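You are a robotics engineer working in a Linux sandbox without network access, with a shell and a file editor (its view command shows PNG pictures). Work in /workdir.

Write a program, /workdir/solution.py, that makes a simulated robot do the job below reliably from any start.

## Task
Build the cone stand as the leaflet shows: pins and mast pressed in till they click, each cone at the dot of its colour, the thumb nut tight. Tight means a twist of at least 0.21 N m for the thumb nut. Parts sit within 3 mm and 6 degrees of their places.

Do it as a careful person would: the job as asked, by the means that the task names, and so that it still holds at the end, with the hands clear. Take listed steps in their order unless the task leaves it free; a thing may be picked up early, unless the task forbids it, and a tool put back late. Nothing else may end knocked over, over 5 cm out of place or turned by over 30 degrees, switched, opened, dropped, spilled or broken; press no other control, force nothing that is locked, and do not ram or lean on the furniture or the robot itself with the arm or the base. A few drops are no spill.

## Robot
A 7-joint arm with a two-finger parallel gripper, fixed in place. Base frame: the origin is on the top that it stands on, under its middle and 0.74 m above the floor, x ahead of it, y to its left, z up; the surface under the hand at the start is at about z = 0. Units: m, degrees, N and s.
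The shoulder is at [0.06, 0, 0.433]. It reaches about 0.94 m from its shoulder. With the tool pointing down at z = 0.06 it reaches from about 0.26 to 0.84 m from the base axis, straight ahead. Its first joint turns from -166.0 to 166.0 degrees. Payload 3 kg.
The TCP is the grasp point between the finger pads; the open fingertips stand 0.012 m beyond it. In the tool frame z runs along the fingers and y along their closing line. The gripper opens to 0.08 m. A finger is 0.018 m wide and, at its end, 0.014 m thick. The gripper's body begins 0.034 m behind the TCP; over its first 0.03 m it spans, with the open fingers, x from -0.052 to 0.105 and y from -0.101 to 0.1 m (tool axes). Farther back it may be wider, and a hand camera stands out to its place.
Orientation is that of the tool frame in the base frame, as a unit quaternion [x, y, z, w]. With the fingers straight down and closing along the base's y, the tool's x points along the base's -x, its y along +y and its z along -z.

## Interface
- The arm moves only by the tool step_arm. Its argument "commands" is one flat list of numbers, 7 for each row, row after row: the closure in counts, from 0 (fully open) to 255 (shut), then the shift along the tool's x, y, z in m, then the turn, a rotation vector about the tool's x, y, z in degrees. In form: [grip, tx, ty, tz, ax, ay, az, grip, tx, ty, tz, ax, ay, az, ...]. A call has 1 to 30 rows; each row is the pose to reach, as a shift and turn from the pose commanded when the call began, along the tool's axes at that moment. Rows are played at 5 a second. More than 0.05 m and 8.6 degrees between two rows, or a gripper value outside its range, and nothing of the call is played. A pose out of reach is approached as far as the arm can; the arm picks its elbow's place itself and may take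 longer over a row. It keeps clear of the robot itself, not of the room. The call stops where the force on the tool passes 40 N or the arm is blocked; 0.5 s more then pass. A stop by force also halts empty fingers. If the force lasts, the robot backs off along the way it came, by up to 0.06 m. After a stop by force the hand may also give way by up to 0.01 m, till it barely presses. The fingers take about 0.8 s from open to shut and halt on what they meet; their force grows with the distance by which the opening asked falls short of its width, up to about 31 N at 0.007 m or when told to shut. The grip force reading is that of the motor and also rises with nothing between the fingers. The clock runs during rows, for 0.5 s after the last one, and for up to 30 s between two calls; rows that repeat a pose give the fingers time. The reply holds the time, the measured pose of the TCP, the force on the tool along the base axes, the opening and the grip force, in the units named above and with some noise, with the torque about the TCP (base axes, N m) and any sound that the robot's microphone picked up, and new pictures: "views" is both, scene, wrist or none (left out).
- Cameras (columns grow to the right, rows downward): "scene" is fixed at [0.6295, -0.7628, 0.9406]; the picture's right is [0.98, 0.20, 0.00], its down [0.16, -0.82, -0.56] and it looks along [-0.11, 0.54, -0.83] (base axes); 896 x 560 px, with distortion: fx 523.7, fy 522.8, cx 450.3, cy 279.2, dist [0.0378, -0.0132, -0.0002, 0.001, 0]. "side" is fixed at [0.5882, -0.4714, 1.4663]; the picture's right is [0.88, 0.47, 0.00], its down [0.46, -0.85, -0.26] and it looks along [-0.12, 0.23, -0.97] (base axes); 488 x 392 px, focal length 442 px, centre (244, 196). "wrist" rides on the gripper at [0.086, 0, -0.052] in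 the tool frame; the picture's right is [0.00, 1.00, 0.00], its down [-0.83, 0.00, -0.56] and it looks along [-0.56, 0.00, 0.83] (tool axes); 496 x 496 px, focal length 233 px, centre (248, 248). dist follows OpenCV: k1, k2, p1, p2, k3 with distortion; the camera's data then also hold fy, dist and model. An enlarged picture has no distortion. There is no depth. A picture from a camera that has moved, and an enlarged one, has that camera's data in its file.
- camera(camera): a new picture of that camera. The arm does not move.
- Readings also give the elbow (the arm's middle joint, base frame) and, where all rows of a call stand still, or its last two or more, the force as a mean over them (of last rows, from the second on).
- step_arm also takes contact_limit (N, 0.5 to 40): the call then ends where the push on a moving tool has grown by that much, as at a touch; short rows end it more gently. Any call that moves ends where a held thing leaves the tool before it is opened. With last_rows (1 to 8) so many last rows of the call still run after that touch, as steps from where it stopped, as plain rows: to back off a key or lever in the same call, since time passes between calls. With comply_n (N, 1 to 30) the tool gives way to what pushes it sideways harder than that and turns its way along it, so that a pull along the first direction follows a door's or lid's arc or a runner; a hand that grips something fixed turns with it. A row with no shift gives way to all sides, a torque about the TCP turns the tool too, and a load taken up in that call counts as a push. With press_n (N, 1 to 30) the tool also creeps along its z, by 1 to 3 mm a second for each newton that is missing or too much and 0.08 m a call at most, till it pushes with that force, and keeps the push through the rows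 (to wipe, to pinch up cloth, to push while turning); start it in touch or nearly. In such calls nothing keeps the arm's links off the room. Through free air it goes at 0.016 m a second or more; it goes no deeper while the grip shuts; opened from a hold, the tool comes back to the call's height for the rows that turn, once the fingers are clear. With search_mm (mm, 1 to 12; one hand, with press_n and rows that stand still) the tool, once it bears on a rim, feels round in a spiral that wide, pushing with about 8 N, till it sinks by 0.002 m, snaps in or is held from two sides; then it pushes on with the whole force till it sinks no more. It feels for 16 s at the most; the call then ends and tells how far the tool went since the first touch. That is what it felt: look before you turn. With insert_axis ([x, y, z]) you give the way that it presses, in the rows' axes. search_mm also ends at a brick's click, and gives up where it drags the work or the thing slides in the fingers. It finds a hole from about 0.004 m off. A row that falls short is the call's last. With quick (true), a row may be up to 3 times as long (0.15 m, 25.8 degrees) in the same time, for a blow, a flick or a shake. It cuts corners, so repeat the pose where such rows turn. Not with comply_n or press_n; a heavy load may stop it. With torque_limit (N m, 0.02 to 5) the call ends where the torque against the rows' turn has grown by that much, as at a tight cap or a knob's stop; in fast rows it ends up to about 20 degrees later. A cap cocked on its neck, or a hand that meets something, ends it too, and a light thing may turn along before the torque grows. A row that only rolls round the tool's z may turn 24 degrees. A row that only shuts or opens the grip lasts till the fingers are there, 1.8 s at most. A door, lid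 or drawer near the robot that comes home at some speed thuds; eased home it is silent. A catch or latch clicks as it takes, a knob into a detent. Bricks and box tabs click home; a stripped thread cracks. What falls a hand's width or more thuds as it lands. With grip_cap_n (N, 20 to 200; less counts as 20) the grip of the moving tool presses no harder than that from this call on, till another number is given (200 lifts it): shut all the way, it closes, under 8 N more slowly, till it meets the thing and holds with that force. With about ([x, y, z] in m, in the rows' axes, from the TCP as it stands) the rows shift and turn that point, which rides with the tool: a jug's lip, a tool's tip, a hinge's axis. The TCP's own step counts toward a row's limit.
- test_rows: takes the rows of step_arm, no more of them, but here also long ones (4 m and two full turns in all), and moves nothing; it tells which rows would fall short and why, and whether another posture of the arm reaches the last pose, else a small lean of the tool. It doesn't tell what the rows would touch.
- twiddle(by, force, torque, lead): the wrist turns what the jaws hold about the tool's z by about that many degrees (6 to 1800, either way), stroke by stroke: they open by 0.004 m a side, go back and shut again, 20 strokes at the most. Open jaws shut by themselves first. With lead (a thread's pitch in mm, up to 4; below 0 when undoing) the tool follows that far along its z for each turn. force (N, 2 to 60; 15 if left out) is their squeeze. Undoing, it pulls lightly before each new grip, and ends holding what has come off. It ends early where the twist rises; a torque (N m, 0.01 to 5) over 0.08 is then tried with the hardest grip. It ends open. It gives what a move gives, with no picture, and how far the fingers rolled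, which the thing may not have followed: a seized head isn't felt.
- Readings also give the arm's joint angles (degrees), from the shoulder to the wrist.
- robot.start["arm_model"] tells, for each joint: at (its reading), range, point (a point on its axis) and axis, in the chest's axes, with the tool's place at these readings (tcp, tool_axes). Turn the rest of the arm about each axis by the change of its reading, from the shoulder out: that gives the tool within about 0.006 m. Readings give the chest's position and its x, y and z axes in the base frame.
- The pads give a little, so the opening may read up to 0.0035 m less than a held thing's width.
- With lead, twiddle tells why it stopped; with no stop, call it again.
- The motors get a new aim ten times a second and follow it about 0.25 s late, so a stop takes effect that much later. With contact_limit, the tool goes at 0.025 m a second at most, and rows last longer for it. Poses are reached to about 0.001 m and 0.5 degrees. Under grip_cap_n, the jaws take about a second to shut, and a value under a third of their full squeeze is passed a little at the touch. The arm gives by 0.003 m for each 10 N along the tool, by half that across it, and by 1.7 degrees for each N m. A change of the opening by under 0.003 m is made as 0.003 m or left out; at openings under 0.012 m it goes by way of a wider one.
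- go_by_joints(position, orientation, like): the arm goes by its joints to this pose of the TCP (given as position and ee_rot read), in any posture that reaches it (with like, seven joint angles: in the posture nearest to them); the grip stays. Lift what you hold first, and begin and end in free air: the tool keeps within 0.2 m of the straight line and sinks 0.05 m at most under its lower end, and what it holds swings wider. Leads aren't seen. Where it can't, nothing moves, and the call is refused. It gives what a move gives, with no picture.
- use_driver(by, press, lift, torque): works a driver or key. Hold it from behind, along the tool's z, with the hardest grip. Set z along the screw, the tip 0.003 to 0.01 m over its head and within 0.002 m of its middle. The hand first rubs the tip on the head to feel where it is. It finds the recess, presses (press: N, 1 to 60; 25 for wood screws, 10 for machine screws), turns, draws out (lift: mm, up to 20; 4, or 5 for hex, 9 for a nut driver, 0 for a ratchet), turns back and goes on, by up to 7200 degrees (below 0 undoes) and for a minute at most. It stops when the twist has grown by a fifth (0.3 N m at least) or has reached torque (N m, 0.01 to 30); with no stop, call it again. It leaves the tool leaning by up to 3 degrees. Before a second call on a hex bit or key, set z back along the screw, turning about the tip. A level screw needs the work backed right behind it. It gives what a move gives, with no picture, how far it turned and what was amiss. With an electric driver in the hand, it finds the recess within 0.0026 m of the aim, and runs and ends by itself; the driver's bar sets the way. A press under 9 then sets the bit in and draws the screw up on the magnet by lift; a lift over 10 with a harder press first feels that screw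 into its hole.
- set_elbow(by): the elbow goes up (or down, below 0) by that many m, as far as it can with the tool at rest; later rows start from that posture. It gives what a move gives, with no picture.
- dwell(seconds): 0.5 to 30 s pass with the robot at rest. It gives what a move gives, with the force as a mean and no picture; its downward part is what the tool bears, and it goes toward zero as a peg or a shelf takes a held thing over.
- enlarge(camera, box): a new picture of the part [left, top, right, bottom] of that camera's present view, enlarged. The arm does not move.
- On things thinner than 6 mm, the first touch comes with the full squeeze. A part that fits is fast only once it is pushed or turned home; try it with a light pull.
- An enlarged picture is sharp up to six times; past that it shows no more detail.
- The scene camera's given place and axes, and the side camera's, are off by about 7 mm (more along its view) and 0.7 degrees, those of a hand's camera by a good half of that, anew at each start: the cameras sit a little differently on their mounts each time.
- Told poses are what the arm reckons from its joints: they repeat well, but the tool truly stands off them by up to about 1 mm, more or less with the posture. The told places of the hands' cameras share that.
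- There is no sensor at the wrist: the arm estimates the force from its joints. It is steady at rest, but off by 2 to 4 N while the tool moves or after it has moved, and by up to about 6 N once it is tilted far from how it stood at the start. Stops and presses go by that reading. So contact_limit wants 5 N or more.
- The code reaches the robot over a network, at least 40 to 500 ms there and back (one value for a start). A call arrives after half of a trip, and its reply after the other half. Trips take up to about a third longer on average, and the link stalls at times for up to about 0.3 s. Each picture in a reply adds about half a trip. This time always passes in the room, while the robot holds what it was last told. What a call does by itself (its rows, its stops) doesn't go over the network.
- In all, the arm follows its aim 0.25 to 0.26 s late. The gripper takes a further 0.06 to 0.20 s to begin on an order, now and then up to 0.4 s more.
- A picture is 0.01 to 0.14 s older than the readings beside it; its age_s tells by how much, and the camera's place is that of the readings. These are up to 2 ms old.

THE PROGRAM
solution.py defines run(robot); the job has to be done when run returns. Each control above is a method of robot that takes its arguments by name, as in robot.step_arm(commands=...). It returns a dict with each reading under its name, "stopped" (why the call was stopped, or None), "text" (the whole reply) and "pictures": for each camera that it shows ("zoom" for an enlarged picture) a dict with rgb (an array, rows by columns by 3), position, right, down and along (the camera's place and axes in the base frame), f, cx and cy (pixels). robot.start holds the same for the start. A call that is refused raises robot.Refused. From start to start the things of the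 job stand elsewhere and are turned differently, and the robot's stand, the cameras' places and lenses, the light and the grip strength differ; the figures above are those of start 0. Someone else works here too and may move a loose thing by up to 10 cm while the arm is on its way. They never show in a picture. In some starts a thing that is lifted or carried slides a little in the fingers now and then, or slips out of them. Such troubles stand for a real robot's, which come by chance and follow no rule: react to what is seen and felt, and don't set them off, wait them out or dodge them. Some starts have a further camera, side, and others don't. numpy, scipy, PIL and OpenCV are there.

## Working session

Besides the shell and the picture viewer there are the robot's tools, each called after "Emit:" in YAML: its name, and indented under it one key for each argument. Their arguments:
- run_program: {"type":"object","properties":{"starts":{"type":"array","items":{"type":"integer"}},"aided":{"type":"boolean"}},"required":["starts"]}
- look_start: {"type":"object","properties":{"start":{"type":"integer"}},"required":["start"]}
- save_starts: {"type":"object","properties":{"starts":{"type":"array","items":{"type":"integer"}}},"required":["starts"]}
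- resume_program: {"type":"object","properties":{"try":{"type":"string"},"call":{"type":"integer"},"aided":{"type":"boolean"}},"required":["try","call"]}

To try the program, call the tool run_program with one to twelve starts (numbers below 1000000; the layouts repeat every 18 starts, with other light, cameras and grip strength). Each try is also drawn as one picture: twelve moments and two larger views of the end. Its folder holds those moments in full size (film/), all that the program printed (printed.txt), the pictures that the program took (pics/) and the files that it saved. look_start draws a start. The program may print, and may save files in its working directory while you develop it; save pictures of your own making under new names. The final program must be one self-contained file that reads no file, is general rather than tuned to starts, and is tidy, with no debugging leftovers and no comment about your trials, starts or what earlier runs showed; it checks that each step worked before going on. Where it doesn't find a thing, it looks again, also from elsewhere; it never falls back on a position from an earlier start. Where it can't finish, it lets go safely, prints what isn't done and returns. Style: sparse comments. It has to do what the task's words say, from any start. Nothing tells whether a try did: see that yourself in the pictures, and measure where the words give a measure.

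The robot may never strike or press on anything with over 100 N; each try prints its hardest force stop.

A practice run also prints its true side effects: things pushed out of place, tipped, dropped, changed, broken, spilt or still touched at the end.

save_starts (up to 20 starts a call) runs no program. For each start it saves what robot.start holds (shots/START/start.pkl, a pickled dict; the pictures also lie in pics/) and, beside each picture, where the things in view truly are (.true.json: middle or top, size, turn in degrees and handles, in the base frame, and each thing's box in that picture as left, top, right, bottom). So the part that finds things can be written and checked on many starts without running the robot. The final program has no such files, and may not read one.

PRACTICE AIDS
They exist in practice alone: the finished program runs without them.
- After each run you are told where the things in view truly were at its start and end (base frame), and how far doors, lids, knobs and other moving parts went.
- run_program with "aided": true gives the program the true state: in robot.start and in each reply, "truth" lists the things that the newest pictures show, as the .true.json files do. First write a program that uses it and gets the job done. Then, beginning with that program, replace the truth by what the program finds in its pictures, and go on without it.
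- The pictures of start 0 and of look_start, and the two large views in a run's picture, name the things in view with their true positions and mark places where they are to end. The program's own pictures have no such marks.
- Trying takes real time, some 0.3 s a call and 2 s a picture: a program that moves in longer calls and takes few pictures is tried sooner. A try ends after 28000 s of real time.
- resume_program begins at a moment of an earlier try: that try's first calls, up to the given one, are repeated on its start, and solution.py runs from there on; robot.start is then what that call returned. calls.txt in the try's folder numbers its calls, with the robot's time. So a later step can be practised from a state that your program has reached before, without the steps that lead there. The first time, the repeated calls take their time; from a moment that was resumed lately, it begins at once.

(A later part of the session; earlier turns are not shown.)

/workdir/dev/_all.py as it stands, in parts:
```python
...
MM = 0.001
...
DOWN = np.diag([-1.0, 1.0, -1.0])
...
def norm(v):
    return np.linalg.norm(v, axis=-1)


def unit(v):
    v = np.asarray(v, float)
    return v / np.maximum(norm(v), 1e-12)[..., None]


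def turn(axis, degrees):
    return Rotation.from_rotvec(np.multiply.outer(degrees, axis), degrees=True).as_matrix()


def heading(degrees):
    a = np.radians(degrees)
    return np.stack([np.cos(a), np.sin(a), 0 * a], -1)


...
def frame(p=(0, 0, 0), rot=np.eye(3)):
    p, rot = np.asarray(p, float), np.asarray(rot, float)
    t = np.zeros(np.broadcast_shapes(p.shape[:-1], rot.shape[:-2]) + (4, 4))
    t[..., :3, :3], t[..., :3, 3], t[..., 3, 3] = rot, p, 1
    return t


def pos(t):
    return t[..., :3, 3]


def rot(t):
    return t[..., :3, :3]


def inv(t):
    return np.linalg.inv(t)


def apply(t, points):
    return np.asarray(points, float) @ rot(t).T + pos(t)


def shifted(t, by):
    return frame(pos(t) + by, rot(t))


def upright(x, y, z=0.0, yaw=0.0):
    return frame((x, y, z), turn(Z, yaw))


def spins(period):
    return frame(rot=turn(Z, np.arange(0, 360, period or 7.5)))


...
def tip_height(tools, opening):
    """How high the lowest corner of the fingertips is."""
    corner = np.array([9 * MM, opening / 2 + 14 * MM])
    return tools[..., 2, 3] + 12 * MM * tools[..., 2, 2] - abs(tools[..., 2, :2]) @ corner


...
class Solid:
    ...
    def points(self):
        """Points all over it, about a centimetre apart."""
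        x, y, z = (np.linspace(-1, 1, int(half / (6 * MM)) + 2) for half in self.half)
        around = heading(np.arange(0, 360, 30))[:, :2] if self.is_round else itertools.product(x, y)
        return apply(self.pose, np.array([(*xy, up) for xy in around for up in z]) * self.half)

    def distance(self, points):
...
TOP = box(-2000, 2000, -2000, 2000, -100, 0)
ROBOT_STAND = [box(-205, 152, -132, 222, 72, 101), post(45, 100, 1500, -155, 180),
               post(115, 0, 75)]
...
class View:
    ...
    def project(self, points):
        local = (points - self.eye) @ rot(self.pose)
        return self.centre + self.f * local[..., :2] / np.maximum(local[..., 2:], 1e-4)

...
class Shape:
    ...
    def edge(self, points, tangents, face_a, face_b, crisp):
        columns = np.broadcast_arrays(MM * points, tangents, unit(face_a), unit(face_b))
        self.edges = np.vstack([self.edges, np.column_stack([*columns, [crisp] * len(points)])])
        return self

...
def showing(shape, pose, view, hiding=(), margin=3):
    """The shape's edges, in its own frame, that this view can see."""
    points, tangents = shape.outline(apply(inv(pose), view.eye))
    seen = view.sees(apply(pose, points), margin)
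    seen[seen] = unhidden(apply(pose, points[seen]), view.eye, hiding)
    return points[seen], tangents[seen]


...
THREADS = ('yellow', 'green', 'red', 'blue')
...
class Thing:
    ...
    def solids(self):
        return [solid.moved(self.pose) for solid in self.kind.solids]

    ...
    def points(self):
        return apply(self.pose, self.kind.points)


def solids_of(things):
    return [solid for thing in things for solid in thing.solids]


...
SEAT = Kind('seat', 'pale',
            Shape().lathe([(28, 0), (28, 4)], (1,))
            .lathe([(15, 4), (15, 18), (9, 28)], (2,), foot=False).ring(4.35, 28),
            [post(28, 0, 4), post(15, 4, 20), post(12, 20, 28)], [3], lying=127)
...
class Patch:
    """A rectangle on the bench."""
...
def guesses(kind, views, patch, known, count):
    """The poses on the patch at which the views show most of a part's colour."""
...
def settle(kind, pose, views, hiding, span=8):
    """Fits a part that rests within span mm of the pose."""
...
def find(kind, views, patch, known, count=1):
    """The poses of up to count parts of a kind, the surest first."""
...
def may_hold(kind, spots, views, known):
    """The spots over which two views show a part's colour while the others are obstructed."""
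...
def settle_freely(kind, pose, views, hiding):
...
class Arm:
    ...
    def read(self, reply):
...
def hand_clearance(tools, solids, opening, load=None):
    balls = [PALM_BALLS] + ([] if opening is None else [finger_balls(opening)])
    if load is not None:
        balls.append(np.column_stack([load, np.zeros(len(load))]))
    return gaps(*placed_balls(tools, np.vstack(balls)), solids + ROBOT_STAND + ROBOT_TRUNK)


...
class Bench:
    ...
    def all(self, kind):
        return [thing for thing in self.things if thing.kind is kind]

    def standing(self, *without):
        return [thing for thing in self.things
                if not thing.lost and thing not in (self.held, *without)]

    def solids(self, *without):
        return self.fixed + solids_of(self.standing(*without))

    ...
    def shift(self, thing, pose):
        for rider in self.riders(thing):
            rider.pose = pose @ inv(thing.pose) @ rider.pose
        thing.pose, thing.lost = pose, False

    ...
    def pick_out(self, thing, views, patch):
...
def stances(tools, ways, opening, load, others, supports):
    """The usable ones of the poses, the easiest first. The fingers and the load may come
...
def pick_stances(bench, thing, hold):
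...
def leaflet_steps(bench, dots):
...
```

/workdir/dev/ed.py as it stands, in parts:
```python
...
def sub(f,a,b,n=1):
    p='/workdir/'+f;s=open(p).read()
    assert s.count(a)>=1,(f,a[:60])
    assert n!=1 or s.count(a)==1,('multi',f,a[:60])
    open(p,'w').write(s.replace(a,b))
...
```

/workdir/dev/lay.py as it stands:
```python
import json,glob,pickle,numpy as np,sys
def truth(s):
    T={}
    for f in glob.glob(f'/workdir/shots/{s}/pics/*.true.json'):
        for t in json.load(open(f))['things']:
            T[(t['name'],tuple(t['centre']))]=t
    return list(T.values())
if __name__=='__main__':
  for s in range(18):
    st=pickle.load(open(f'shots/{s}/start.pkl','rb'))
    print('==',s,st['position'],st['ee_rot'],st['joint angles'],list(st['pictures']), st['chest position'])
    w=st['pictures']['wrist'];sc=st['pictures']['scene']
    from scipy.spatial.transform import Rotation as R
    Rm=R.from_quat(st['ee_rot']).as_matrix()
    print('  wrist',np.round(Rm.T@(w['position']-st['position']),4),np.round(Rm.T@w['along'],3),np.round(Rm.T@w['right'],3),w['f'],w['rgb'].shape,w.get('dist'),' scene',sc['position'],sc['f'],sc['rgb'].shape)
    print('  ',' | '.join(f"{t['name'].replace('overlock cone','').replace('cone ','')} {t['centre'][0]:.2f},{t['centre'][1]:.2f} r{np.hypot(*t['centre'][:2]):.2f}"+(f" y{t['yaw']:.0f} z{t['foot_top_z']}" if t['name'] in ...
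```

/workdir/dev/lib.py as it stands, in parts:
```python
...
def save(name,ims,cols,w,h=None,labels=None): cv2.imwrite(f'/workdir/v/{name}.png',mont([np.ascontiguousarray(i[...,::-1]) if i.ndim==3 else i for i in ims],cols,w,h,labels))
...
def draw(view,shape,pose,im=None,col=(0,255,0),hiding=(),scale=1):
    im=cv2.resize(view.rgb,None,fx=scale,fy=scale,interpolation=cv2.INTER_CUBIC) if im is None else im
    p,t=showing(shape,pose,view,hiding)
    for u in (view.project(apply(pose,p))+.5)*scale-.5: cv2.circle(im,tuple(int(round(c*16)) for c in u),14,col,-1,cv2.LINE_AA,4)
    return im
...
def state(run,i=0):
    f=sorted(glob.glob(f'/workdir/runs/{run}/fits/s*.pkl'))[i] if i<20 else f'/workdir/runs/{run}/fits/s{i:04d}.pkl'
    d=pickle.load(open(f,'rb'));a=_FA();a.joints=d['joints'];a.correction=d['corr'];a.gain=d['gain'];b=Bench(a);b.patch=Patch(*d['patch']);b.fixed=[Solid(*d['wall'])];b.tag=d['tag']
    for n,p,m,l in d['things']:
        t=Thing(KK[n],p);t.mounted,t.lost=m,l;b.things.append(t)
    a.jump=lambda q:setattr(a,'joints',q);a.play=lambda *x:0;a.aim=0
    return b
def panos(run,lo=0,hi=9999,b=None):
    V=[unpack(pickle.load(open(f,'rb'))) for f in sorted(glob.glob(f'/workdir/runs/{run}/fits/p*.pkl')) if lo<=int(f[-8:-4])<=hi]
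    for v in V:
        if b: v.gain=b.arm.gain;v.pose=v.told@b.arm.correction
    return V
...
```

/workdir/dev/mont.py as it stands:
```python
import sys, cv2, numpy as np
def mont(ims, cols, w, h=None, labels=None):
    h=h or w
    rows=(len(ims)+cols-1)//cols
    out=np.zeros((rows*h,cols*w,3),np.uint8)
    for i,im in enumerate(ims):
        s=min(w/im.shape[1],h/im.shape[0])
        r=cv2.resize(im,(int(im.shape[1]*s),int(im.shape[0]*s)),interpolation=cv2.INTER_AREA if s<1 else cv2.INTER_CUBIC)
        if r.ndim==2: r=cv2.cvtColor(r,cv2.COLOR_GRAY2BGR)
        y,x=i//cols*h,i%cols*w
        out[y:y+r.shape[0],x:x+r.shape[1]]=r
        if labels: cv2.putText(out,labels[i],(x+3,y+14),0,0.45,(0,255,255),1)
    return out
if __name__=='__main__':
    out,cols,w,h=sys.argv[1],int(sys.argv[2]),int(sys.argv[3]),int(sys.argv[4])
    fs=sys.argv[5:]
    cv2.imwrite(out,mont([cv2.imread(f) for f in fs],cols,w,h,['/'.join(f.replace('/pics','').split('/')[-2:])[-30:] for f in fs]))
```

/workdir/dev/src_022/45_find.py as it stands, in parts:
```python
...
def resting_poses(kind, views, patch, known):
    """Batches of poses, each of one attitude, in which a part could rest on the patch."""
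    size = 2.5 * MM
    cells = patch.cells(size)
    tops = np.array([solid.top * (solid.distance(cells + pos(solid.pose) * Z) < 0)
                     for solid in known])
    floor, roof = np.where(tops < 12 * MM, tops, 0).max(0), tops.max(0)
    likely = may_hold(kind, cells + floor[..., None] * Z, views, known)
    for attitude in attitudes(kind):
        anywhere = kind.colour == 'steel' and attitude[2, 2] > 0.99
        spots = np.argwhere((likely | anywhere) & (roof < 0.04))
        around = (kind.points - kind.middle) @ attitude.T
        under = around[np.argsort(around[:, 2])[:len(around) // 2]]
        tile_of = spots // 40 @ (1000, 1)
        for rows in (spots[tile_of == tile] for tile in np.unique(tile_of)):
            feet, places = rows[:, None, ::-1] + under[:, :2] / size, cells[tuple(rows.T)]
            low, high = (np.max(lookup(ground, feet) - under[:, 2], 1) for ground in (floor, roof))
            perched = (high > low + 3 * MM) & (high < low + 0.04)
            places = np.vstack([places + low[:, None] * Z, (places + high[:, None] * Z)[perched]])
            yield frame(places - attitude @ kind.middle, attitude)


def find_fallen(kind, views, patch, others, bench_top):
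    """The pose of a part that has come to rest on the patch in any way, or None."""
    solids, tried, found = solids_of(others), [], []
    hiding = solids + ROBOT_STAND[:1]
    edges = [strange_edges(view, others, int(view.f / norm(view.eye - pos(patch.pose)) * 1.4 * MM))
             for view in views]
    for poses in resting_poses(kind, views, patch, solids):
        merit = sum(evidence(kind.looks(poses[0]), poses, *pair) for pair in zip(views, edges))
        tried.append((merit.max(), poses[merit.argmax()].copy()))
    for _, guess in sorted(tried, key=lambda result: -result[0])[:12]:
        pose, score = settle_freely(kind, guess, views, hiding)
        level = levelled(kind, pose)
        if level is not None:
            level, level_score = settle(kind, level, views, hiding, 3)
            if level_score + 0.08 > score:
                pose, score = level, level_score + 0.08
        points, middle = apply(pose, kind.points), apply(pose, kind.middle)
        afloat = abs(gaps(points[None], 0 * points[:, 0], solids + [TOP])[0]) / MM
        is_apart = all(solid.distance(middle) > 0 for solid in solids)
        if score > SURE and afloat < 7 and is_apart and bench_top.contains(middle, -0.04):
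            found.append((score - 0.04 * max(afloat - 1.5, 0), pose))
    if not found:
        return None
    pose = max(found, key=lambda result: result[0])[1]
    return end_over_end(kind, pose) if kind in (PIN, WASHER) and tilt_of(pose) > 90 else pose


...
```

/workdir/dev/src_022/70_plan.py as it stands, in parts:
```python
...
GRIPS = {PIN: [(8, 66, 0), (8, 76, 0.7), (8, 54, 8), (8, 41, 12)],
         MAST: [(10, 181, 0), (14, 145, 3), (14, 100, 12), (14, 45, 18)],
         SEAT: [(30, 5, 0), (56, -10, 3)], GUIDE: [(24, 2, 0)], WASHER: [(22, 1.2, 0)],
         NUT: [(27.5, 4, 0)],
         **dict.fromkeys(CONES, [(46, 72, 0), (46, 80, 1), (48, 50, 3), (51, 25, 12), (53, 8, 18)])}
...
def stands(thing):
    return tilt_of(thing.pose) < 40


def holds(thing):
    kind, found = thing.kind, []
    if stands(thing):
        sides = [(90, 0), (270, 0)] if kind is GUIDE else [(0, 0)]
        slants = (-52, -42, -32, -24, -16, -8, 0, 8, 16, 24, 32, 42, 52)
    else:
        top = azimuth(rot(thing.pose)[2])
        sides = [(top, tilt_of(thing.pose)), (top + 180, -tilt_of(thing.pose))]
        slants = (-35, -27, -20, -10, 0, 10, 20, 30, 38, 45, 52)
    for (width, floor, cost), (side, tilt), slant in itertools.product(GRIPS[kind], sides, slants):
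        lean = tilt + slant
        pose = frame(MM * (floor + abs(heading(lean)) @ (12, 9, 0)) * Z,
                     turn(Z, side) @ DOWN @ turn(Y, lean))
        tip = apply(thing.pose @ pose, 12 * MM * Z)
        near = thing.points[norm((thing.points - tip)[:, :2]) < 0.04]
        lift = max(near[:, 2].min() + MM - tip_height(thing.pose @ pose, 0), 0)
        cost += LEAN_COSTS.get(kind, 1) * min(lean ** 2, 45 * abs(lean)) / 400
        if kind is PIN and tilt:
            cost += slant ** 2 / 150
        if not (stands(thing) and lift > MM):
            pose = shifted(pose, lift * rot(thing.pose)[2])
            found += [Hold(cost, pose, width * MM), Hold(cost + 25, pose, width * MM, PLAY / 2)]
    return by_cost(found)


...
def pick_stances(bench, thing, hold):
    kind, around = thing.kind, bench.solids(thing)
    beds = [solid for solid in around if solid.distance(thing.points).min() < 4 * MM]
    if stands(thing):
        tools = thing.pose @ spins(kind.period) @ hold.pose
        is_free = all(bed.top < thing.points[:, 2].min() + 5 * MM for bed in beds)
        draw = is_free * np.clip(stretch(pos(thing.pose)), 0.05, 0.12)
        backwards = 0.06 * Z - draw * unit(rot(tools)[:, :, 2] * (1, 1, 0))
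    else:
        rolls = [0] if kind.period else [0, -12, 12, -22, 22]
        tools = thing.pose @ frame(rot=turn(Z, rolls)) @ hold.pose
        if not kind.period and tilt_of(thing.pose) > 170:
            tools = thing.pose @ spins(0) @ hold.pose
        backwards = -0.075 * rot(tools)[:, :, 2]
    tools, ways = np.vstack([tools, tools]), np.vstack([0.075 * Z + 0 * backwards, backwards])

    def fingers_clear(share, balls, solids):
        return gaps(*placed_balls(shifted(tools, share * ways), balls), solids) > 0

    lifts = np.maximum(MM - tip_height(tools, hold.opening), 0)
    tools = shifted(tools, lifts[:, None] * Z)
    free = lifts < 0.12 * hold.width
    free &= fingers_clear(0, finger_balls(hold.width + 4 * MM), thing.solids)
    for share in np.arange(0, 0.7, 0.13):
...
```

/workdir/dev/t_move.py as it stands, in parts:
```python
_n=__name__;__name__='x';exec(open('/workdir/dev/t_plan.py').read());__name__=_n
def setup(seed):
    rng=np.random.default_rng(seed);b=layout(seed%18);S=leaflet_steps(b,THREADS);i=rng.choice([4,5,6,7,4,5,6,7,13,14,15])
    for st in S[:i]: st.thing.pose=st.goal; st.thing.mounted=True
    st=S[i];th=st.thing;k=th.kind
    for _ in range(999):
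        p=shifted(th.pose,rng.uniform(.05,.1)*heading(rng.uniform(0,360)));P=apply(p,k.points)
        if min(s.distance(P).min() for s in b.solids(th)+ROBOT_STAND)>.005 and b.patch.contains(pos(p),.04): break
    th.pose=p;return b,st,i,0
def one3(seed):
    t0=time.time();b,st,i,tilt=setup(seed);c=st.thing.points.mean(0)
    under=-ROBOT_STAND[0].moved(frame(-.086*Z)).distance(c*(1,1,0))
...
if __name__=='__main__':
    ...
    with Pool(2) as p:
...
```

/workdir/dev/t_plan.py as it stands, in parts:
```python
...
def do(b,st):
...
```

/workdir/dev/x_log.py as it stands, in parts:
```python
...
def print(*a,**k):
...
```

```bash
cd /workdir && cat dev/ed.py && cat > /tmp/u1.py <<'E'
import sys
sys.argv=['x']
__name__='x';exec(open('/workdir/dev/t_move.py').read())
def probe(b,th):
    out=[]
    kind=th.kind;around=b.solids(th)
    for width,floor in ((30,5),(56,-10)):
      for slant in (32,42,47,52,56,60):
        for back in (0,4,8):
          pose=frame(MM*(floor+abs(heading(slant))@(12,9,0))*Z,DOWN@turn(Y,slant))
          pose=shifted(pose,max(MM-tip_height(pose,0),0)*Z)
          pose=shifted(pose,-back*MM*unit(pose[:3,2]*(1,1,0)))
          tools=th.pose@spins(0)@pose
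          ways=.008*Z-.08*unit(rot(tools)[:,:,2]*(1,1,0))
          load=apply(inv(pose),kind.points)
          h=np.minimum(hand_clearance(tools,around,(width+8)*MM,load),hand_clearance(tools,[TOP]+th.solids,None))
          f=stances(tools,ways,(width+8)*MM,load,around,[TOP]+th.solids)
          if f: out.append(f'w{width}s{slant}b{back}:{f[0].cost:.0f}')
          elif h.max()>.0025: out.append(f'(w{width}s{slant}b{back})')
    return ' '.join(out)
b=state('022_start1438',213);th=b.things[b.tag];th.pose=upright(.122,.173);print('real',probe(b,th))
for s in (30,90,97,201,256,264,321,437,498,531,585):
    b,st,i,_=setup(s);print(s,np.round(pos(st.thing.pose),3),probe(b,st.thing)[:230],flush=True)
E
python /tmp/u1.py
```

```text
import sys
def sub(f,a,b,n=1):
    p='/workdir/'+f;s=open(p).read()
    assert s.count(a)>=1,(f,a[:60])
    assert n!=1 or s.count(a)==1,('multi',f,a[:60])
    open(p,'w').write(s.replace(a,b))
def between(f,a,b,new):
    p='/workdir/'+f;s=open(p).read();i=s.index(a);j=s.index(b,i) if b else len(s)
    open(p,'w').write(s[:i]+new+s[j:])
real (w30s47b8) (w30s52b4) (w30s52b8) (w30s56b0) (w30s56b4) (w30s56b8) (w56s52b8)
30 [ 0.135 -0.094  0.   ] (w30s47b0) (w30s47b4) (w30s47b8) (w30s52b0) (w30s52b4) (w30s52b8) (w30s56b0) (w30s56b4) (w56s47b0) (w56s47b4) (w56s47b8) (w56s52b0) (w56s52b4) (w56s52b8)
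90 [0.096 0.192 0.   ] w30s47b8:11 w30s52b4:9 w30s52b8:5 w30s56b0:11 w30s56b4:6 w30s56b8:5 w56s52b8:10
97 [0.145 0.032 0.   ] 
201 [0.141 0.077 0.   ] w30s52b4:8 w30s52b8:4 w30s56b0:5 w30s56b4:4 w30s56b8:4 w56s52b4:8 w56s52b8:5
256 [0.135 0.158 0.   ] w30s42b4:8 w30s42b8:6 w30s47b8:11 w30s52b4:12 w30s52b8:5 w30s56b0:9 w30s56b4:6 w30s56b8:5 w56s47b8:12 w56s52b4:7 w56s52b8:6
264 [ 0.137 -0.066  0.   ] 
321 [0.124 0.197 0.   ] (w30s47b4) w30s47b8:11 (w30s52b0) w30s52b4:8 w30s52b8:5 w30s56b0:9 w30s56b4:8 w30s56b8:9 (w56s47b8) (w56s52b4) w56s52b8:10
437 [ 0.13  -0.096  0.   ] w30s47b4:7 w30s47b8:5 w30s52b0:6 w30s52b4:4 w30s52b8:4 w30s56b0:5 w30s56b4:5 w30s56b8:4 w56s47b8:7 w56s52b0:12 w56s52b4:7 w56s52b8:6
498 [ 0.121 -0.097  0.   ] (w30s52b4) (w30s52b8) (w30s56b4) (w30s56b8)
531 [0.144 0.059 0.   ] (w30s56b4) (w30s56b8)
585 [0.142 0.056 0.   ] (w30s56b8)
```

```bash
cd /workdir && grep -E "PRINT|SEEK|FOUND|SWEEP" runs/022_start1438/log.txt | cut -c1-140; cat > /tmp/u2.py <<'E'
exec(open('/workdir/dev/lib.py').read())
run='022_start1438';b=state(run,213);th=b.things[b.tag];V=panos(run,213,247,b)[:3]
others=b.standing(th);known=solids_of(others)+ROBOT_STAND[:1]
p,s=settle(SEAT,upright(.122,.173),V,known,3);print(pos(p),s)
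print([len(showing(SEAT.shape,p,v,known)[0]) for v in V],[len(showing(SEAT.shape,p,v)[0]) for v in V])
print(settle_freely(SEAT,upright(.122,.173),V,known))
last=th.points.mean(0)*(1,1,0);P=Patch(frame(last),(.2,.2));print(last)
print([pos(x) for x in find(SEAT,V,P,known)])
print([pos(x) for x in guesses(SEAT,V,P,known,5)])
print(may_hold(SEAT,np.array([[[.122,.173,0]]]),V,solids_of(others)),may_hold(SEAT,np.array([[[.122,.173,0]]]),V,known))
ims=[]
for v in V:
    im=draw(v,SEAT.shape,p,hiding=known);c=v.project(pos(p)).astype(int);c=np.clip(c,150,v.size-150);ims.append(im[c[1]-150:c[1]+150,c[0]-150:c[0]+150])
save('a',ims,3,450)
th.pose=p
for t in b.things: print(t.kind.name,np.round(pos(t.pose),3),t.mounted)
E
python /tmp/u2.py
```

```text
 212 PRINT seat: it is no longer where it was
 213 SEEK seat [170.13  95.62   0.  ]
 454 PRINT seat: the seat is nowhere to be seen
 455 SEEK seat [170.13  95.62   0.  ]
 696 PRINT seat: the seat is nowhere to be seen
 697 SEEK seat [170.13  95.62   0.  ]
 939 PRINT seat: the seat is nowhere to be seen
 940 SEEK seat [170.13  95.62   0.  ]
 997 FOUND seat [101.52   0.67  30.11] tilt 88
1002 SWEEP seat [101.52   0.67  30.11]
1002 PRINT seat: there was no room to grip it
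1006 SWEEP seat [101.52   0.67  30.11]
1006 PRINT seat: there was no room to grip it
1010 SWEEP seat [101.52   0.67  30.11]
1010 PRINT seat: there was no room to grip it
1011 SEEK seat [ 95.36 -10.27  29.6 ]
1255 PRINT seat: the seat is nowhere to be seen
1256 SEEK seat [ 95.36 -10.27  29.6 ]
1285 FOUND seat [128.08 168.64  23.14] tilt 110
1290 SWEEP seat [128.08 168.64  23.14]
1290 PRINT seat: there was no room to grip it
1294 SWEEP seat [128.08 168.64  23.14]
1294 PRINT seat: there was no room to grip it
1298 SWEEP seat [128.08 168.64  23.14]
1298 PRINT seat: there was no room to grip it
1299 SEEK seat [139.21 164.59  27.35]
1540 PRINT seat: the seat is nowhere to be seen
1541 PRINT Not finished: the seat could not be fitted. Still to be fitted: seat, seat, seat, seat, yellow cone, green cone, red cone, blue c
[0.123  0.1732 0.    ] 0.8055034951335355
[111, 0, 120] [201, 203, 200]
(array([[ 0.9996, -0.0239, -0.0156,  0.1225],
       [ 0.0238,  0.9997, -0.0036,  0.1736],
       [ 0.0157,  0.0032,  0.9999, -0.0017],
       [ 0.    ,  0.    ,  0.    ,  1.    ]]), 0.8515092975077501)
[0.1701 0.0956 0.    ]
[array([0.123 , 0.1732, 0.    ])]
[array([0.1241, 0.1716, 0.    ])]
[[False]] [[ True]]
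base [0.527 0.275 0.   ] False
yellow cone [0.858 0.119 0.   ] False
green cone [0.764 0.095 0.   ] False
red cone [0.884 0.278 0.   ] False
blue cone [0.755 0.21  0.   ] False
leaflet [0.792 0.384 0.   ] False
thread guide [0.371 0.01  0.   ] False
seat [0.123 0.173 0.   ] False
seat [0.242 0.2   0.   ] False
seat [0.397 0.492 0.   ] False
seat [0.243 0.528 0.   ] False
rack [0.241 0.314 0.   ] False
washer [0.473 0.465 0.   ] False
thumb nut [0.618 0.032 0.   ] False
mast [0.241 0.314 0.005] False
pin [0.644 0.264 0.01 ] True
pin [0.566 0.263 0.01 ] True
pin [0.488 0.263 0.01 ] True
pin [0.41  0.263 0.01 ] True
```

```bash
cd /workdir && cat > /tmp/e.py <<'E'
import sys;sys.path.insert(0,'/workdir/dev')
from ed import *
sub('src/45_find.py',"likely = may_hold(kind, cells + floor[..., None] * Z, views, known)","likely = may_hold(kind, cells + floor[..., None] * Z, views, known + ROBOT_STAND[:1])")
sub('src/45_find.py',"is_apart = all(solid.distance(middle) > 0 for solid in solids)","is_apart = all(solid.distance(middle) > 0 for solid in solids + ROBOT_STAND)")
sub('src/70_plan.py','''def holds(thing):
    kind, found = thing.kind, []
    if stands(thing):
''','''def is_roofed(thing):
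    """Whether a part stands under the robot's plate, or at its edge."""
    return stands(thing) and ROBOT_STAND[0].distance(pos(thing.pose) + 0.08 * Z) < 5 * MM


def holds(thing):
    kind, found = thing.kind, []
    if is_roofed(thing):
        sides, slants = [(0, 0)], (42, 47, 52, 56)
    elif stands(thing):
''')
sub('src/70_plan.py','''        tip = apply(thing.pose @ pose, 12 * MM * Z)
''','''        pose = shifted(pose, is_roofed(thing) * -9 * MM * rot(pose)[:, 2] * (1, 1, 0))
        tip = apply(thing.pose @ pose, 12 * MM * Z)
''')
sub('src/70_plan.py','''        backwards = 0.06 * Z - draw * unit(rot(tools)[:, :, 2] * (1, 1, 0))
''','''        rise, draw = (8 * MM, 0.08) if is_roofed(thing) else (0.06, draw)
        backwards = rise * Z - draw * unit(rot(tools)[:, :, 2] * (1, 1, 0))
''')
E
python /tmp/e.py; cat > /tmp/u3.py <<'E'
import sys
sys.argv=['x']
__name__='x';exec(open('/workdir/dev/t_move.py').read())
b=state('022_start1438',213);th=b.things[b.tag];V=panos('022_start1438',213,247,b)[:3]
p=b.pick_out(th,V,Patch(frame(th.points.mean(0)*(1,1,0)),(.2,.2)));print(p)
b.shift(th,p);st=[s for s in leaflet_steps(b,THREADS) if s.thing is th][0];print(do(b,st))
E
python /tmp/u3.py; python dev/t_move.py "(30,34,90,97,201,256,264,272,277,298,321,437,498,531,585)"
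```

```text
[[-0.1325  0.9912 -0.      0.123 ]
 [-0.9912 -0.1325  0.      0.1731]
 [ 0.     -0.      1.      0.    ]
 [ 0.      0.      0.      1.    ]]
aside-seat() 
 30 5 seat [ 0.13 -0.09  0.01] in17 far0.12 UNR NONE![ 0.13 -0.09  0.  ] 3s
 34 4 seat [0.16 0.21 0.01] in-7 far0.23 UNR aside-mast() 42:9+2  5s
 90 7 seat [0.1  0.19 0.01] in30 far0.20  0s
 97 5 seat [0.14 0.03 0.01] in7 far0.09 UNR NONE![0.14 0.03 0.  ] 2s
201 7 seat [0.14 0.08 0.01] in11 far0.11  0s
256 4 seat [0.13 0.16 0.01] in17 far0.17  0s
264 5 seat [ 0.14 -0.07  0.01] in15 far0.10 UNR NONE![ 0.14 -0.07  0.  ] 2s
272 5 seat [0.17 0.01 0.01] in-16 far0.11 UNR sweep  4s
277 5 seat [0.16 0.06 0.01] in-6 far0.12 UNR aside-mast()  4s
298 5 seat [0.11 0.22 0.01] in7 far0.22  0s
321 4 seat [0.12 0.2  0.01] in25 far0.21  0s
437 6 seat [ 0.13 -0.1   0.01] in22 far0.12  0s
498 5 seat [ 0.12 -0.1   0.01] in31 far0.11 UNR aside-seat() 56:8+2  8s
531 5 seat [0.14 0.06 0.01] in8 far0.10 UNR NONE![0.14 0.06 0.  ] 2s
585 5 seat [0.14 0.06 0.01] in10 far0.10 UNR NONE![0.14 0.06 0.  ] 2s
```

```bash
cd /workdir; timeout 570 python dev/t_move.py "range(600)" > /tmp/move2.txt; wc -l /tmp/move2.txt; grep UNR /tmp/move2.txt | cut -c1-150
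```

```text
600 /tmp/move2.txt
 30 5 seat [ 0.13 -0.09  0.01] in17 far0.12 UNR NONE![ 0.13 -0.09  0.  ] 3s
 34 4 seat [0.16 0.21 0.01] in-7 far0.23 UNR aside-mast() 42:9+2  5s
 97 5 seat [0.14 0.03 0.01] in7 far0.09 UNR NONE![0.14 0.03 0.  ] 2s
239 14 wash [ 0.79 -0.43  0.  ] in-638 far0.85 UNR NONE![ 0.79 -0.43  0.  ] 10s
264 5 seat [ 0.14 -0.07  0.01] in15 far0.10 UNR NONE![ 0.14 -0.07  0.  ] 2s
272 5 seat [0.17 0.01 0.01] in-16 far0.11 UNR sweep  4s
277 5 seat [0.16 0.06 0.01] in-6 far0.12 UNR aside-mast()  4s
318 5 seat [ 0.13 -0.11  0.01] in21 far0.13 UNR aside-seat()  14s
338 5 seat [0.1  0.22 0.01] in3 far0.22 UNR NONE![0.1  0.22 0.  ] 2s
498 5 seat [ 0.12 -0.1   0.01] in31 far0.11 UNR aside-seat() 56:8+2  8s
531 5 seat [0.14 0.06 0.01] in8 far0.10 UNR NONE![0.14 0.06 0.  ] 3s
585 5 seat [0.14 0.06 0.01] in10 far0.10 UNR NONE![0.14 0.06 0.  ] 2s
599 14 wash [ 0.79 -0.46  0.  ] in-641 far0.86 UNR NONE![ 0.79 -0.46  0.  ] 9s
```

```bash
cd /workdir && cat > /tmp/e.py <<'E'
import sys;sys.path.insert(0,'/workdir/dev')
from ed import *
sub('src/70_plan.py','''    if is_roofed(thing):
        sides, slants = [(0, 0)], (42, 47, 52, 56)
    elif stands(thing):
''','''    if stands(thing):
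''')
sub('src/70_plan.py','''        slants = (-35, -27, -20, -10, 0, 10, 20, 30, 38, 45, 52)
''','''        slants = (-35, -27, -20, -10, 0, 10, 20, 30, 38, 45, 52)
    if is_roofed(thing):
        slants, short = slants + (47, 56), 9 * MM
''')
sub('src/70_plan.py','''def holds(thing):
    kind, found = thing.kind, []''','''def holds(thing):
    kind, found, short = thing.kind, [], 0''')
sub('src/70_plan.py',"is_roofed(thing) * -9 * MM * rot(pose)[:, 2] * (1, 1, 0))","-short * rot(pose)[:, 2] * (1, 1, 0))")
E
python /tmp/e.py; python /tmp/u3.py | tail -1; python dev/t_move.py "(30,90,97,201,256,264,298,318,321,338,437,498,531,585)"
```

```text
aside-seat() 
 30 5 seat [ 0.13 -0.09  0.01] in17 far0.12 UNR NONE![ 0.13 -0.09  0.  ] 5s
 90 7 seat [0.1  0.19 0.01] in30 far0.20  0s
 97 5 seat [0.14 0.03 0.01] in7 far0.09 UNR NONE![0.14 0.03 0.  ] 3s
201 7 seat [0.14 0.08 0.01] in11 far0.11  0s
256 4 seat [0.13 0.16 0.01] in17 far0.17  0s
264 5 seat [ 0.14 -0.07  0.01] in15 far0.10 UNR NONE![ 0.14 -0.07  0.  ] 4s
298 5 seat [0.11 0.22 0.01] in7 far0.22  0s
318 5 seat [ 0.13 -0.11  0.01] in21 far0.13 UNR aside-seat()  17s
321 4 seat [0.12 0.2  0.01] in25 far0.21  0s
338 5 seat [0.1  0.22 0.01] in3 far0.22 UNR NONE![0.1  0.22 0.  ] 4s
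437 6 seat [ 0.13 -0.1   0.01] in22 far0.12  0s
498 5 seat [ 0.12 -0.1   0.01] in31 far0.11 UNR aside-seat() 56:8+2  11s
531 5 seat [0.14 0.06 0.01] in8 far0.10 UNR NONE![0.14 0.06 0.  ] 4s
585 5 seat [0.14 0.06 0.01] in10 far0.10 UNR NONE![0.14 0.06 0.  ] 3s
```

```bash
cd /workdir && cat > /tmp/e.py <<'E'
import sys;sys.path.insert(0,'/workdir/dev')
from ed import *
sub('src/70_plan.py','''        rise, draw = (8 * MM, 0.08) if is_roofed(thing) else (0.06, draw)
        backwards = rise * Z - draw * unit(rot(tools)[:, :, 2] * (1, 1, 0))
''','''        ahead = unit(rot(tools)[:, :, 2] * (1, 1, 0))
        ways = [0.06 * Z - draw * ahead]
        if is_roofed(thing):
            ways.append(8 * MM * Z - 0.08 * ahead)
''')
sub('src/70_plan.py','''        backwards = -0.075 * rot(tools)[:, :, 2]
    tools, ways = np.vstack([tools, tools]), np.vstack([0.075 * Z + 0 * backwards, backwards])
''','''        ways = [-0.075 * rot(tools)[:, :, 2]]
    ways.insert(0, np.tile(0.075 * Z, (len(tools), 1)))
    tools, ways = np.vstack([tools] * len(ways)), np.vstack(ways)
''')
E
python /tmp/e.py; python /tmp/u3.py | tail -1; timeout 570 python dev/t_move.py "range(600)" > /tmp/move2.txt; wc -l /tmp/move2.txt; grep UNR /tmp/move2.txt | cut -c1-150; dev/build.sh dev/x_log.py
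```

```text
aside-seat() 
600 /tmp/move2.txt
 30 5 seat [ 0.13 -0.09  0.01] in17 far0.12 UNR aside-mast() aside-mast() aside-mast() aside-mast() aside-mast() aside-mast() LOOP! 55s
 34 4 seat [0.16 0.21 0.01] in-7 far0.23 UNR aside-mast() 42:9+2  5s
 97 5 seat [0.14 0.03 0.01] in7 far0.09 UNR NONE![0.14 0.03 0.  ] 4s
239 14 wash [ 0.79 -0.43  0.  ] in-638 far0.85 UNR NONE![ 0.79 -0.43  0.  ] 10s
264 5 seat [ 0.14 -0.07  0.01] in15 far0.10 UNR NONE![ 0.14 -0.07  0.  ] 5s
272 5 seat [0.17 0.01 0.01] in-16 far0.11 UNR sweep  4s
277 5 seat [0.16 0.06 0.01] in-6 far0.12 UNR aside-mast()  4s
338 5 seat [0.1  0.22 0.01] in3 far0.22 UNR NONE![0.1  0.22 0.  ] 4s
498 5 seat [ 0.12 -0.1   0.01] in31 far0.11 UNR aside-seat() 56:8+2  12s
585 5 seat [0.14 0.06 0.01] in10 far0.10 UNR aside-mast() 56:10+3  6s
599 14 wash [ 0.79 -0.46  0.  ] in-641 far0.86 UNR NONE![ 0.79 -0.46  0.  ] 9s
2392 solution.py
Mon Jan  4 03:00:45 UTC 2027
```

```bash
cd /workdir && cat > /tmp/u4.py <<'E'
import sys
sys.argv=['x']
__name__='x';exec(open('/workdir/dev/t_move.py').read())
b,st,i,_=setup(338);th=st.thing
for t in b.things:
    if norm(pos(t.pose)-pos(th.pose))<.3: print(t.kind.name,pos(t.pose))
is_roofed=lambda t:False
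print([(round(h.lean),h.width,h.opening,round(p[0].cost),p[0].way) for h in holds(th) if (p:=pick_stances(b,th,h))])
E
python /tmp/u4.py
```

```text
seat [0.1012 0.2188 0.    ]
seat [0.2626 0.4694 0.    ]
rack [0.2324 0.3394 0.    ]
mast [0.2324 0.3394 0.005 ]
[(42, 0.03, 0.046, 10, array([0.0014, 0.05  , 0.06  ])), (42, 0.03, 0.038, 10, array([0.0014, 0.05  , 0.06  ]))]
```

```bash
cd /workdir && cat > /tmp/e.py <<'E'
import sys;sys.path.insert(0,'/workdir/dev')
from ed import *
sub('src/70_plan.py','''    if is_roofed(thing):
        slants, short = slants + (47, 56), 9 * MM
    for (width, floor, cost), (side, tilt), slant in itertools.product(GRIPS[kind], sides, slants):
''','''    aims = [(slant, 0) for slant in slants]
    if is_roofed(thing):
        aims += [(slant, 9 * MM) for slant in (42, 47, 52, 56)]
    options = itertools.product(GRIPS[kind], sides, aims)
    for (width, floor, cost), (side, tilt), (slant, short) in options:
''')
sub('src/70_plan.py','kind, found, short = thing.kind, [], 0','kind, found = thing.kind, []')
sub('src/70_plan.py','''"""Whether a part stands under the robot's plate, or at its edge."""''','''"""Whether a part stands under the robot's plate, where only the fingertips get to."""''')
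E
python /tmp/e.py; python /tmp/u3.py | tail -1; python dev/t_move.py "(90,201,256,298,318,321,338,437,498,531,585)"; sed -n '/^def is_roofed/,/^def crowding/p' src/70_plan.py; dev/build.sh dev/x_log.py
```

```text
aside-seat() 
 90 7 seat [0.1  0.19 0.01] in30 far0.20  0s
201 7 seat [0.14 0.08 0.01] in11 far0.11  0s
256 4 seat [0.13 0.16 0.01] in17 far0.17  0s
298 5 seat [0.11 0.22 0.01] in7 far0.22  1s
318 5 seat [ 0.13 -0.11  0.01] in21 far0.13  0s
321 4 seat [0.12 0.2  0.01] in25 far0.21  0s
338 5 seat [0.1  0.22 0.01] in3 far0.22  0s
437 6 seat [ 0.13 -0.1   0.01] in22 far0.12  0s
498 5 seat [ 0.12 -0.1   0.01] in31 far0.11 UNR aside-seat() 56:8+2  13s
531 5 seat [0.14 0.06 0.01] in8 far0.10  0s
585 5 seat [0.14 0.06 0.01] in10 far0.10 UNR aside-mast() 56:10+3  6s
def is_roofed(thing):
    """Whether a part stands under the robot's plate, where only the fingertips get to."""
    return stands(thing) and ROBOT_STAND[0].distance(pos(thing.pose) + 0.08 * Z) < 5 * MM


def holds(thing):
    kind, found = thing.kind, []
    if stands(thing):
        sides = [(90, 0), (270, 0)] if kind is GUIDE else [(0, 0)]
        slants = (-52, -42, -32, -24, -16, -8, 0, 8, 16, 24, 32, 42, 52)
    else:
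        top = azimuth(rot(thing.pose)[2])
        sides = [(top, tilt_of(thing.pose)), (top + 180, -tilt_of(thing.pose))]
        slants = (-35, -27, -20, -10, 0, 10, 20, 30, 38, 45, 52)
    aims = [(slant, 0) for slant in slants]
    if is_roofed(thing):
        aims += [(slant, 9 * MM) for slant in (42, 47, 52, 56)]
    options = itertools.product(GRIPS[kind], sides, aims)
    for (width, floor, cost), (side, tilt), (slant, short) in options:
        lean = tilt + slant
        pose = frame(MM * (floor + abs(heading(lean)) @ (12, 9, 0)) * Z,
                     turn(Z, side) @ DOWN @ turn(Y, lean))
        pose = shifted(pose, -short * rot(pose)[:, 2] * (1, 1, 0))
        tip = apply(thing.pose @ pose, 12 * MM * Z)
        near = thing.points[norm((thing.points - tip)[:, :2]) < 0.04]
        lift = max(near[:, 2].min() + MM - tip_height(thing.pose @ pose, 0), 0)
        cost += LEAN_COSTS.get(kind, 1) * min(lean ** 2, 45 * abs(lean)) / 400
        if kind is PIN and tilt:
            cost += slant ** 2 / 150
        if not (stands(thing) and lift > MM):
            pose = shifted(pose, lift * rot(thing.pose)[2])
            found += [Hold(cost, pose, width * MM), Hold(cost + 25, pose, width * MM, PLAY / 2)]
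    return by_cost(found)


def crowding(gap):
2394 solution.py
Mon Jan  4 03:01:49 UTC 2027
```

Emit:
run_program:
  starts: [1438,1510,1531,1552]

```text
start 1438: the program ran to its end; ended at 972 s after 578 calls; force stops 0; side effects: none; picture: runs/023_start1438/film.png
truly, at the start (base frame, m): cone stand base middle [0.527, 0.275, 0.019], turned 0.0 degrees; cone seat middle [0.17, 0.095, 0.014], turned -32.0 degrees; yellow overlock cone middle [0.857, 0.119, 0.055], turned -159.0 degrees; cone seat middle [0.397, 0.491, 0.014], turned -69.0 degrees; green overlock cone middle [0.763, 0.095, 0.055], turned -14.0 degrees; cone seat middle [0.243, 0.527, 0.014], turned 96.0 degrees; red overlock cone middle [0.883, 0.277, 0.055], turned -20.0 degrees; cone seat middle [0.242, 0.199, 0.014], turned 168.0 degrees; blue overlock cone middle [0.754, 0.209, 0.055], turned -131.0 degrees; thread guide middle [0.364, 0.033, 0.01], turned -164.0 degrees; thick washer middle [0.472, 0.465, 0.004], turned 38.0 degrees; spool pin middle [0.076, 0.329, 0.055], turned -5.0 degrees; spool pin middle [0.116, 0.325, 0.055], turned -5.0 degrees; spool pin middle [0.156, 0.321, 0.055], turned -5.0 degrees; spool pin middle [0.196, 0.318, 0.055], turned -5.0 degrees; square mast middle [0.241, 0.313, 0.115], turned -5.0 degrees
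truly, at the end (base frame, m): cone stand base middle [0.527, 0.275, 0.019], turned 0.0 degrees; cone seat middle [0.41, 0.263, 0.04], turned 44.0 degrees; yellow overlock cone middle [0.41, 0.263, 0.085], turned 97.0 degrees; cone seat middle [0.488, 0.263, 0.04], turned -44.0 degrees; green overlock cone middle [0.489, 0.263, 0.085], turned 122.0 degrees; cone seat middle [0.644, 0.264, 0.04], turned -24.0 degrees; red overlock cone middle [0.566, 0.263, 0.085], turned 176.0 degrees; cone seat middle [0.565, 0.263, 0.04], turned 49.0 degrees; blue overlock cone middle [0.645, 0.263, 0.085], turned -25.0 degrees; thread guide middle [0.527, 0.291, 0.2], turned -1.0 degrees; thick washer middle [0.527, 0.316, 0.214], turned 91.0 degrees; spool pin middle [0.41, 0.263, 0.06], turned -121.0 degrees; spool pin middle [0.488, 0.263, 0.06], turned 62.0 degrees; spool pin middle [0.566, 0.263, 0.06], turned 14.0 degrees; spool pin middle [0.644, 0.263, 0.06], turned -127.0 degrees; square mast middle [0.527, 0.315, 0.12], turned 90.0 degrees
576 The stand is built; the thumb nut bore a twist of 0.37 N m.

start 1510: the program ran to its end; ended at 928 s after 561 calls; force stops 0; side effects: none; picture: runs/023_start1510/film.png
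truly, at the start (base frame, m): cone stand base middle [0.527, 0.275, 0.019], turned 0.0 degrees; cone seat middle [0.17, 0.095, 0.014], turned -32.0 degrees; yellow overlock cone middle [0.857, 0.119, 0.055], turned -159.0 degrees; cone seat middle [0.397, 0.491, 0.014], turned -69.0 degrees; green overlock cone middle [0.763, 0.095, 0.055], turned -14.0 degrees; cone seat middle [0.243, 0.527, 0.014], turned 96.0 degrees; red overlock cone middle [0.883, 0.277, 0.055], turned -20.0 degrees; cone seat middle [0.242, 0.199, 0.014], turned 168.0 degrees; blue overlock cone middle [0.754, 0.209, 0.055], turned -131.0 degrees; thread guide middle [0.364, 0.033, 0.01], turned -164.0 degrees; thick washer middle [0.472, 0.465, 0.004], turned 38.0 degrees; spool pin middle [0.076, 0.329, 0.055], turned -5.0 degrees; spool pin middle [0.116, 0.325, 0.055], turned -5.0 degrees; spool pin middle [0.156, 0.321, 0.055], turned -5.0 degrees; spool pin middle [0.196, 0.318, 0.055], turned -5.0 degrees; square mast middle [0.241, 0.313, 0.115], turned -5.0 degrees
truly, at the end (base frame, m): cone stand base middle [0.527, 0.275, 0.019], turned 0.0 degrees; cone seat middle [0.41, 0.263, 0.04], turned 43.0 degrees; yellow overlock cone middle [0.41, 0.263, 0.085], turned 96.0 degrees; cone seat middle [0.644, 0.264, 0.04], turned 111.0 degrees; green overlock cone middle [0.488, 0.263, 0.085], turned 91.0 degrees; cone seat middle [0.566, 0.263, 0.04], turned 36.0 degrees; red overlock cone middle [0.566, 0.263, 0.085], turned 175.0 degrees; cone seat middle [0.488, 0.263, 0.04], turned -131.0 degrees; blue overlock cone middle [0.644, 0.264, 0.085], turned -26.0 degrees; thread guide middle [0.527, 0.291, 0.2], turned 0.0 degrees; thick washer middle [0.527, 0.316, 0.214],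 turned -150.0 degrees; spool pin middle [0.41, 0.263, 0.06], turned -122.0 degrees; spool pin middle [0.488, 0.263, 0.06], turned -13.0 degrees; spool pin middle [0.566, 0.263, 0.06], turned -62.0 degrees; spool pin middle [0.644, 0.263, 0.06], turned -127.0 degrees; square mast middle [0.527, 0.315, 0.12], turned -90.0 degrees
559 The stand is built; the thumb nut bore a twist of 0.32 N m.

start 1531: the program ran to its end; ended at 1124 s after 596 calls; force stops 0; side effects: none; picture: runs/023_start1531/film.png
truly, at the start (base frame, m): cone stand base middle [0.509, 0.335, 0.019], turned 13.0 degrees; cone seat middle [0.197, 0.172, 0.014], turned 19.0 degrees; yellow overlock cone middle [0.801, 0.227, 0.055], turned 2.0 degrees; cone seat middle [0.318, 0.598, 0.014], turned 153.0 degrees; green overlock cone middle [0.677, 0.144, 0.055], turned 71.0 degrees; cone seat middle [-0.01, 0.38, 0.014], turned -42.0 degrees; red overlock cone middle [0.816, 0.346, 0.055], turned 142.0 degrees; cone seat middle [0.258, 0.277, 0.014], turned -49.0 degrees; blue overlock cone middle [0.729, 0.365, 0.055], turned -169.0 degrees; thread guide middle [0.425, 0.125, 0.01], turned -29.0 degrees; thick washer middle [0.757, 0.167, 0.004], turned 44.0 degrees; spool pin middle [0.129, 0.391, 0.055], turned -2.0 degrees; spool pin middle [0.169, 0.39, 0.055], turned -2.0 degrees; spool pin middle [0.209, 0.389, 0.055], turned -2.0 degrees; spool pin middle [0.249, 0.387, 0.055], turned -2.0 degrees; square mast middle [0.294, 0.386, 0.115], turned -2.0 degrees
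truly, at the end (base frame, m): cone stand base middle [0.509, 0.335, 0.019], turned 13.0 degrees; cone seat middle [0.399, 0.296, 0.04], turned -95.0 degrees; yellow overlock cone middle [0.399, 0.296, 0.085], turned -180.0 degrees; cone seat middle [0.55, 0.332, 0.04], turned 121.0 degrees; green overlock cone middle [0.475, 0.314, 0.085], turned 99.0 degrees; cone seat middle [0.626, 0.35, 0.04], turned -20.0 degrees; red overlock cone middle [0.551, 0.332, 0.085], turned -69.0 degrees; cone seat middle [0.474, 0.314, 0.04], turned -66.0 degrees; blue overlock cone middle [0.626, 0.35, 0.085], turned -20.0 degrees; thread guide middle [0.506, 0.351, 0.2], turned 13.0 degrees; thick washer middle [0.5, 0.375, 0.214], turned 102.0 degrees; spool pin middle [0.398, 0.297, 0.06], turned 169.0 degrees; spool pin middle [0.474, 0.314, 0.06], turned 41.0 degrees; spool pin middle [0.55, 0.332, 0.06], turned -25.0 degrees; square mast middle [0.5, 0.374, 0.12], turned -77.0 degrees; thumb nut middle [0.5, 0.374, 0.225], turned 27.0 degrees
594 The stand is built; the thumb nut bore a twist of 0.37 N m.

start 1552: the program ran to its end; ended at 1095 s after 685 calls; force stops 0; side effects: none; picture: runs/023_start1552/film.png
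truly, at the start (base frame, m): cone stand base middle [0.479, 0.24, 0.019], turned -9.0 degrees; cone seat middle [0.222, 0.202, 0.014], turned -81.0 degrees; yellow overlock cone middle [0.83, 0.156, 0.055], turned 59.0 degrees; cone seat middle [0.418, -0.063, 0.014], turned 127.0 degrees; green overlock cone middle [0.727, -0.014, 0.055], turned 69.0 degrees; cone seat middle [0.225, 0.38, 0.014], turned 38.0 degrees; red overlock cone middle [0.84, 0.289, 0.055], turned -22.0 degrees; cone seat middle [0.19, 0.493, 0.014], turned 1.0 degrees; blue overlock cone middle [0.709, 0.255, 0.055], turned -141.0 degrees; thread guide middle [0.404, 0.097, 0.01], turned 3.0 degrees; thick washer middle [0.572, 0.052, 0.004], turned 127.0 degrees; spool pin middle [0.06, 0.285, 0.055], turned 0.0 degrees; spool pin middle [0.1, 0.285, 0.055], turned 0.0 degrees; spool pin middle [0.14, 0.285, 0.055], turned 0.0 degrees; spool pin middle [0.18, 0.285, 0.055], turned 0.0 degrees; square mast middle [0.225, 0.285, 0.115], turned 0.0 degrees
truly, at the end (base frame, m): cone stand base middle [0.479, 0.24, 0.019], turned -9.0 degrees; cone seat middle [0.361, 0.246, 0.04], turned 53.0 degrees; yellow overlock cone middle [0.362, 0.246, 0.085], turned -116.0 degrees; cone seat middle [0.439, 0.234, 0.04], turned -90.0 degrees; green overlock cone middle [0.439, 0.233, 0.085], turned -14.0 degrees; cone seat middle [0.593, 0.21, 0.04], turned -90.0 degrees; red overlock cone middle [0.516, 0.222, 0.085], turned 133.0 degrees; cone seat middle [0.516, 0.222, 0.04], turned -118.0 degrees; blue overlock cone middle [0.593, 0.209, 0.085], turned -105.0 degrees; thread guide middle [0.481, 0.256, 0.2], turned -9.0 degrees; thick washer middle [0.485, 0.28, 0.214], turned -62.0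 degrees; spool pin middle [0.361, 0.246, 0.06], turned -114.0 degrees; spool pin middle [0.438, 0.234, 0.06], turned -114.0 degrees; spool pin middle [0.516, 0.222, 0.06], turned -114.0 degrees; spool pin middle [0.593, 0.21, 0.06], turned -144.0 degrees; square mast middle [0.485, 0.28, 0.12], turned -99.0 degrees
450 mast: the arm was stopped on its way: the held thing left the tool; the commanded pose is 
580 thumb nut: lifting it was stopped: stopped in row 5: the held thing left the tool; the com
683 The stand is built; the thumb nut bore a twist of 0.37 N m.
```

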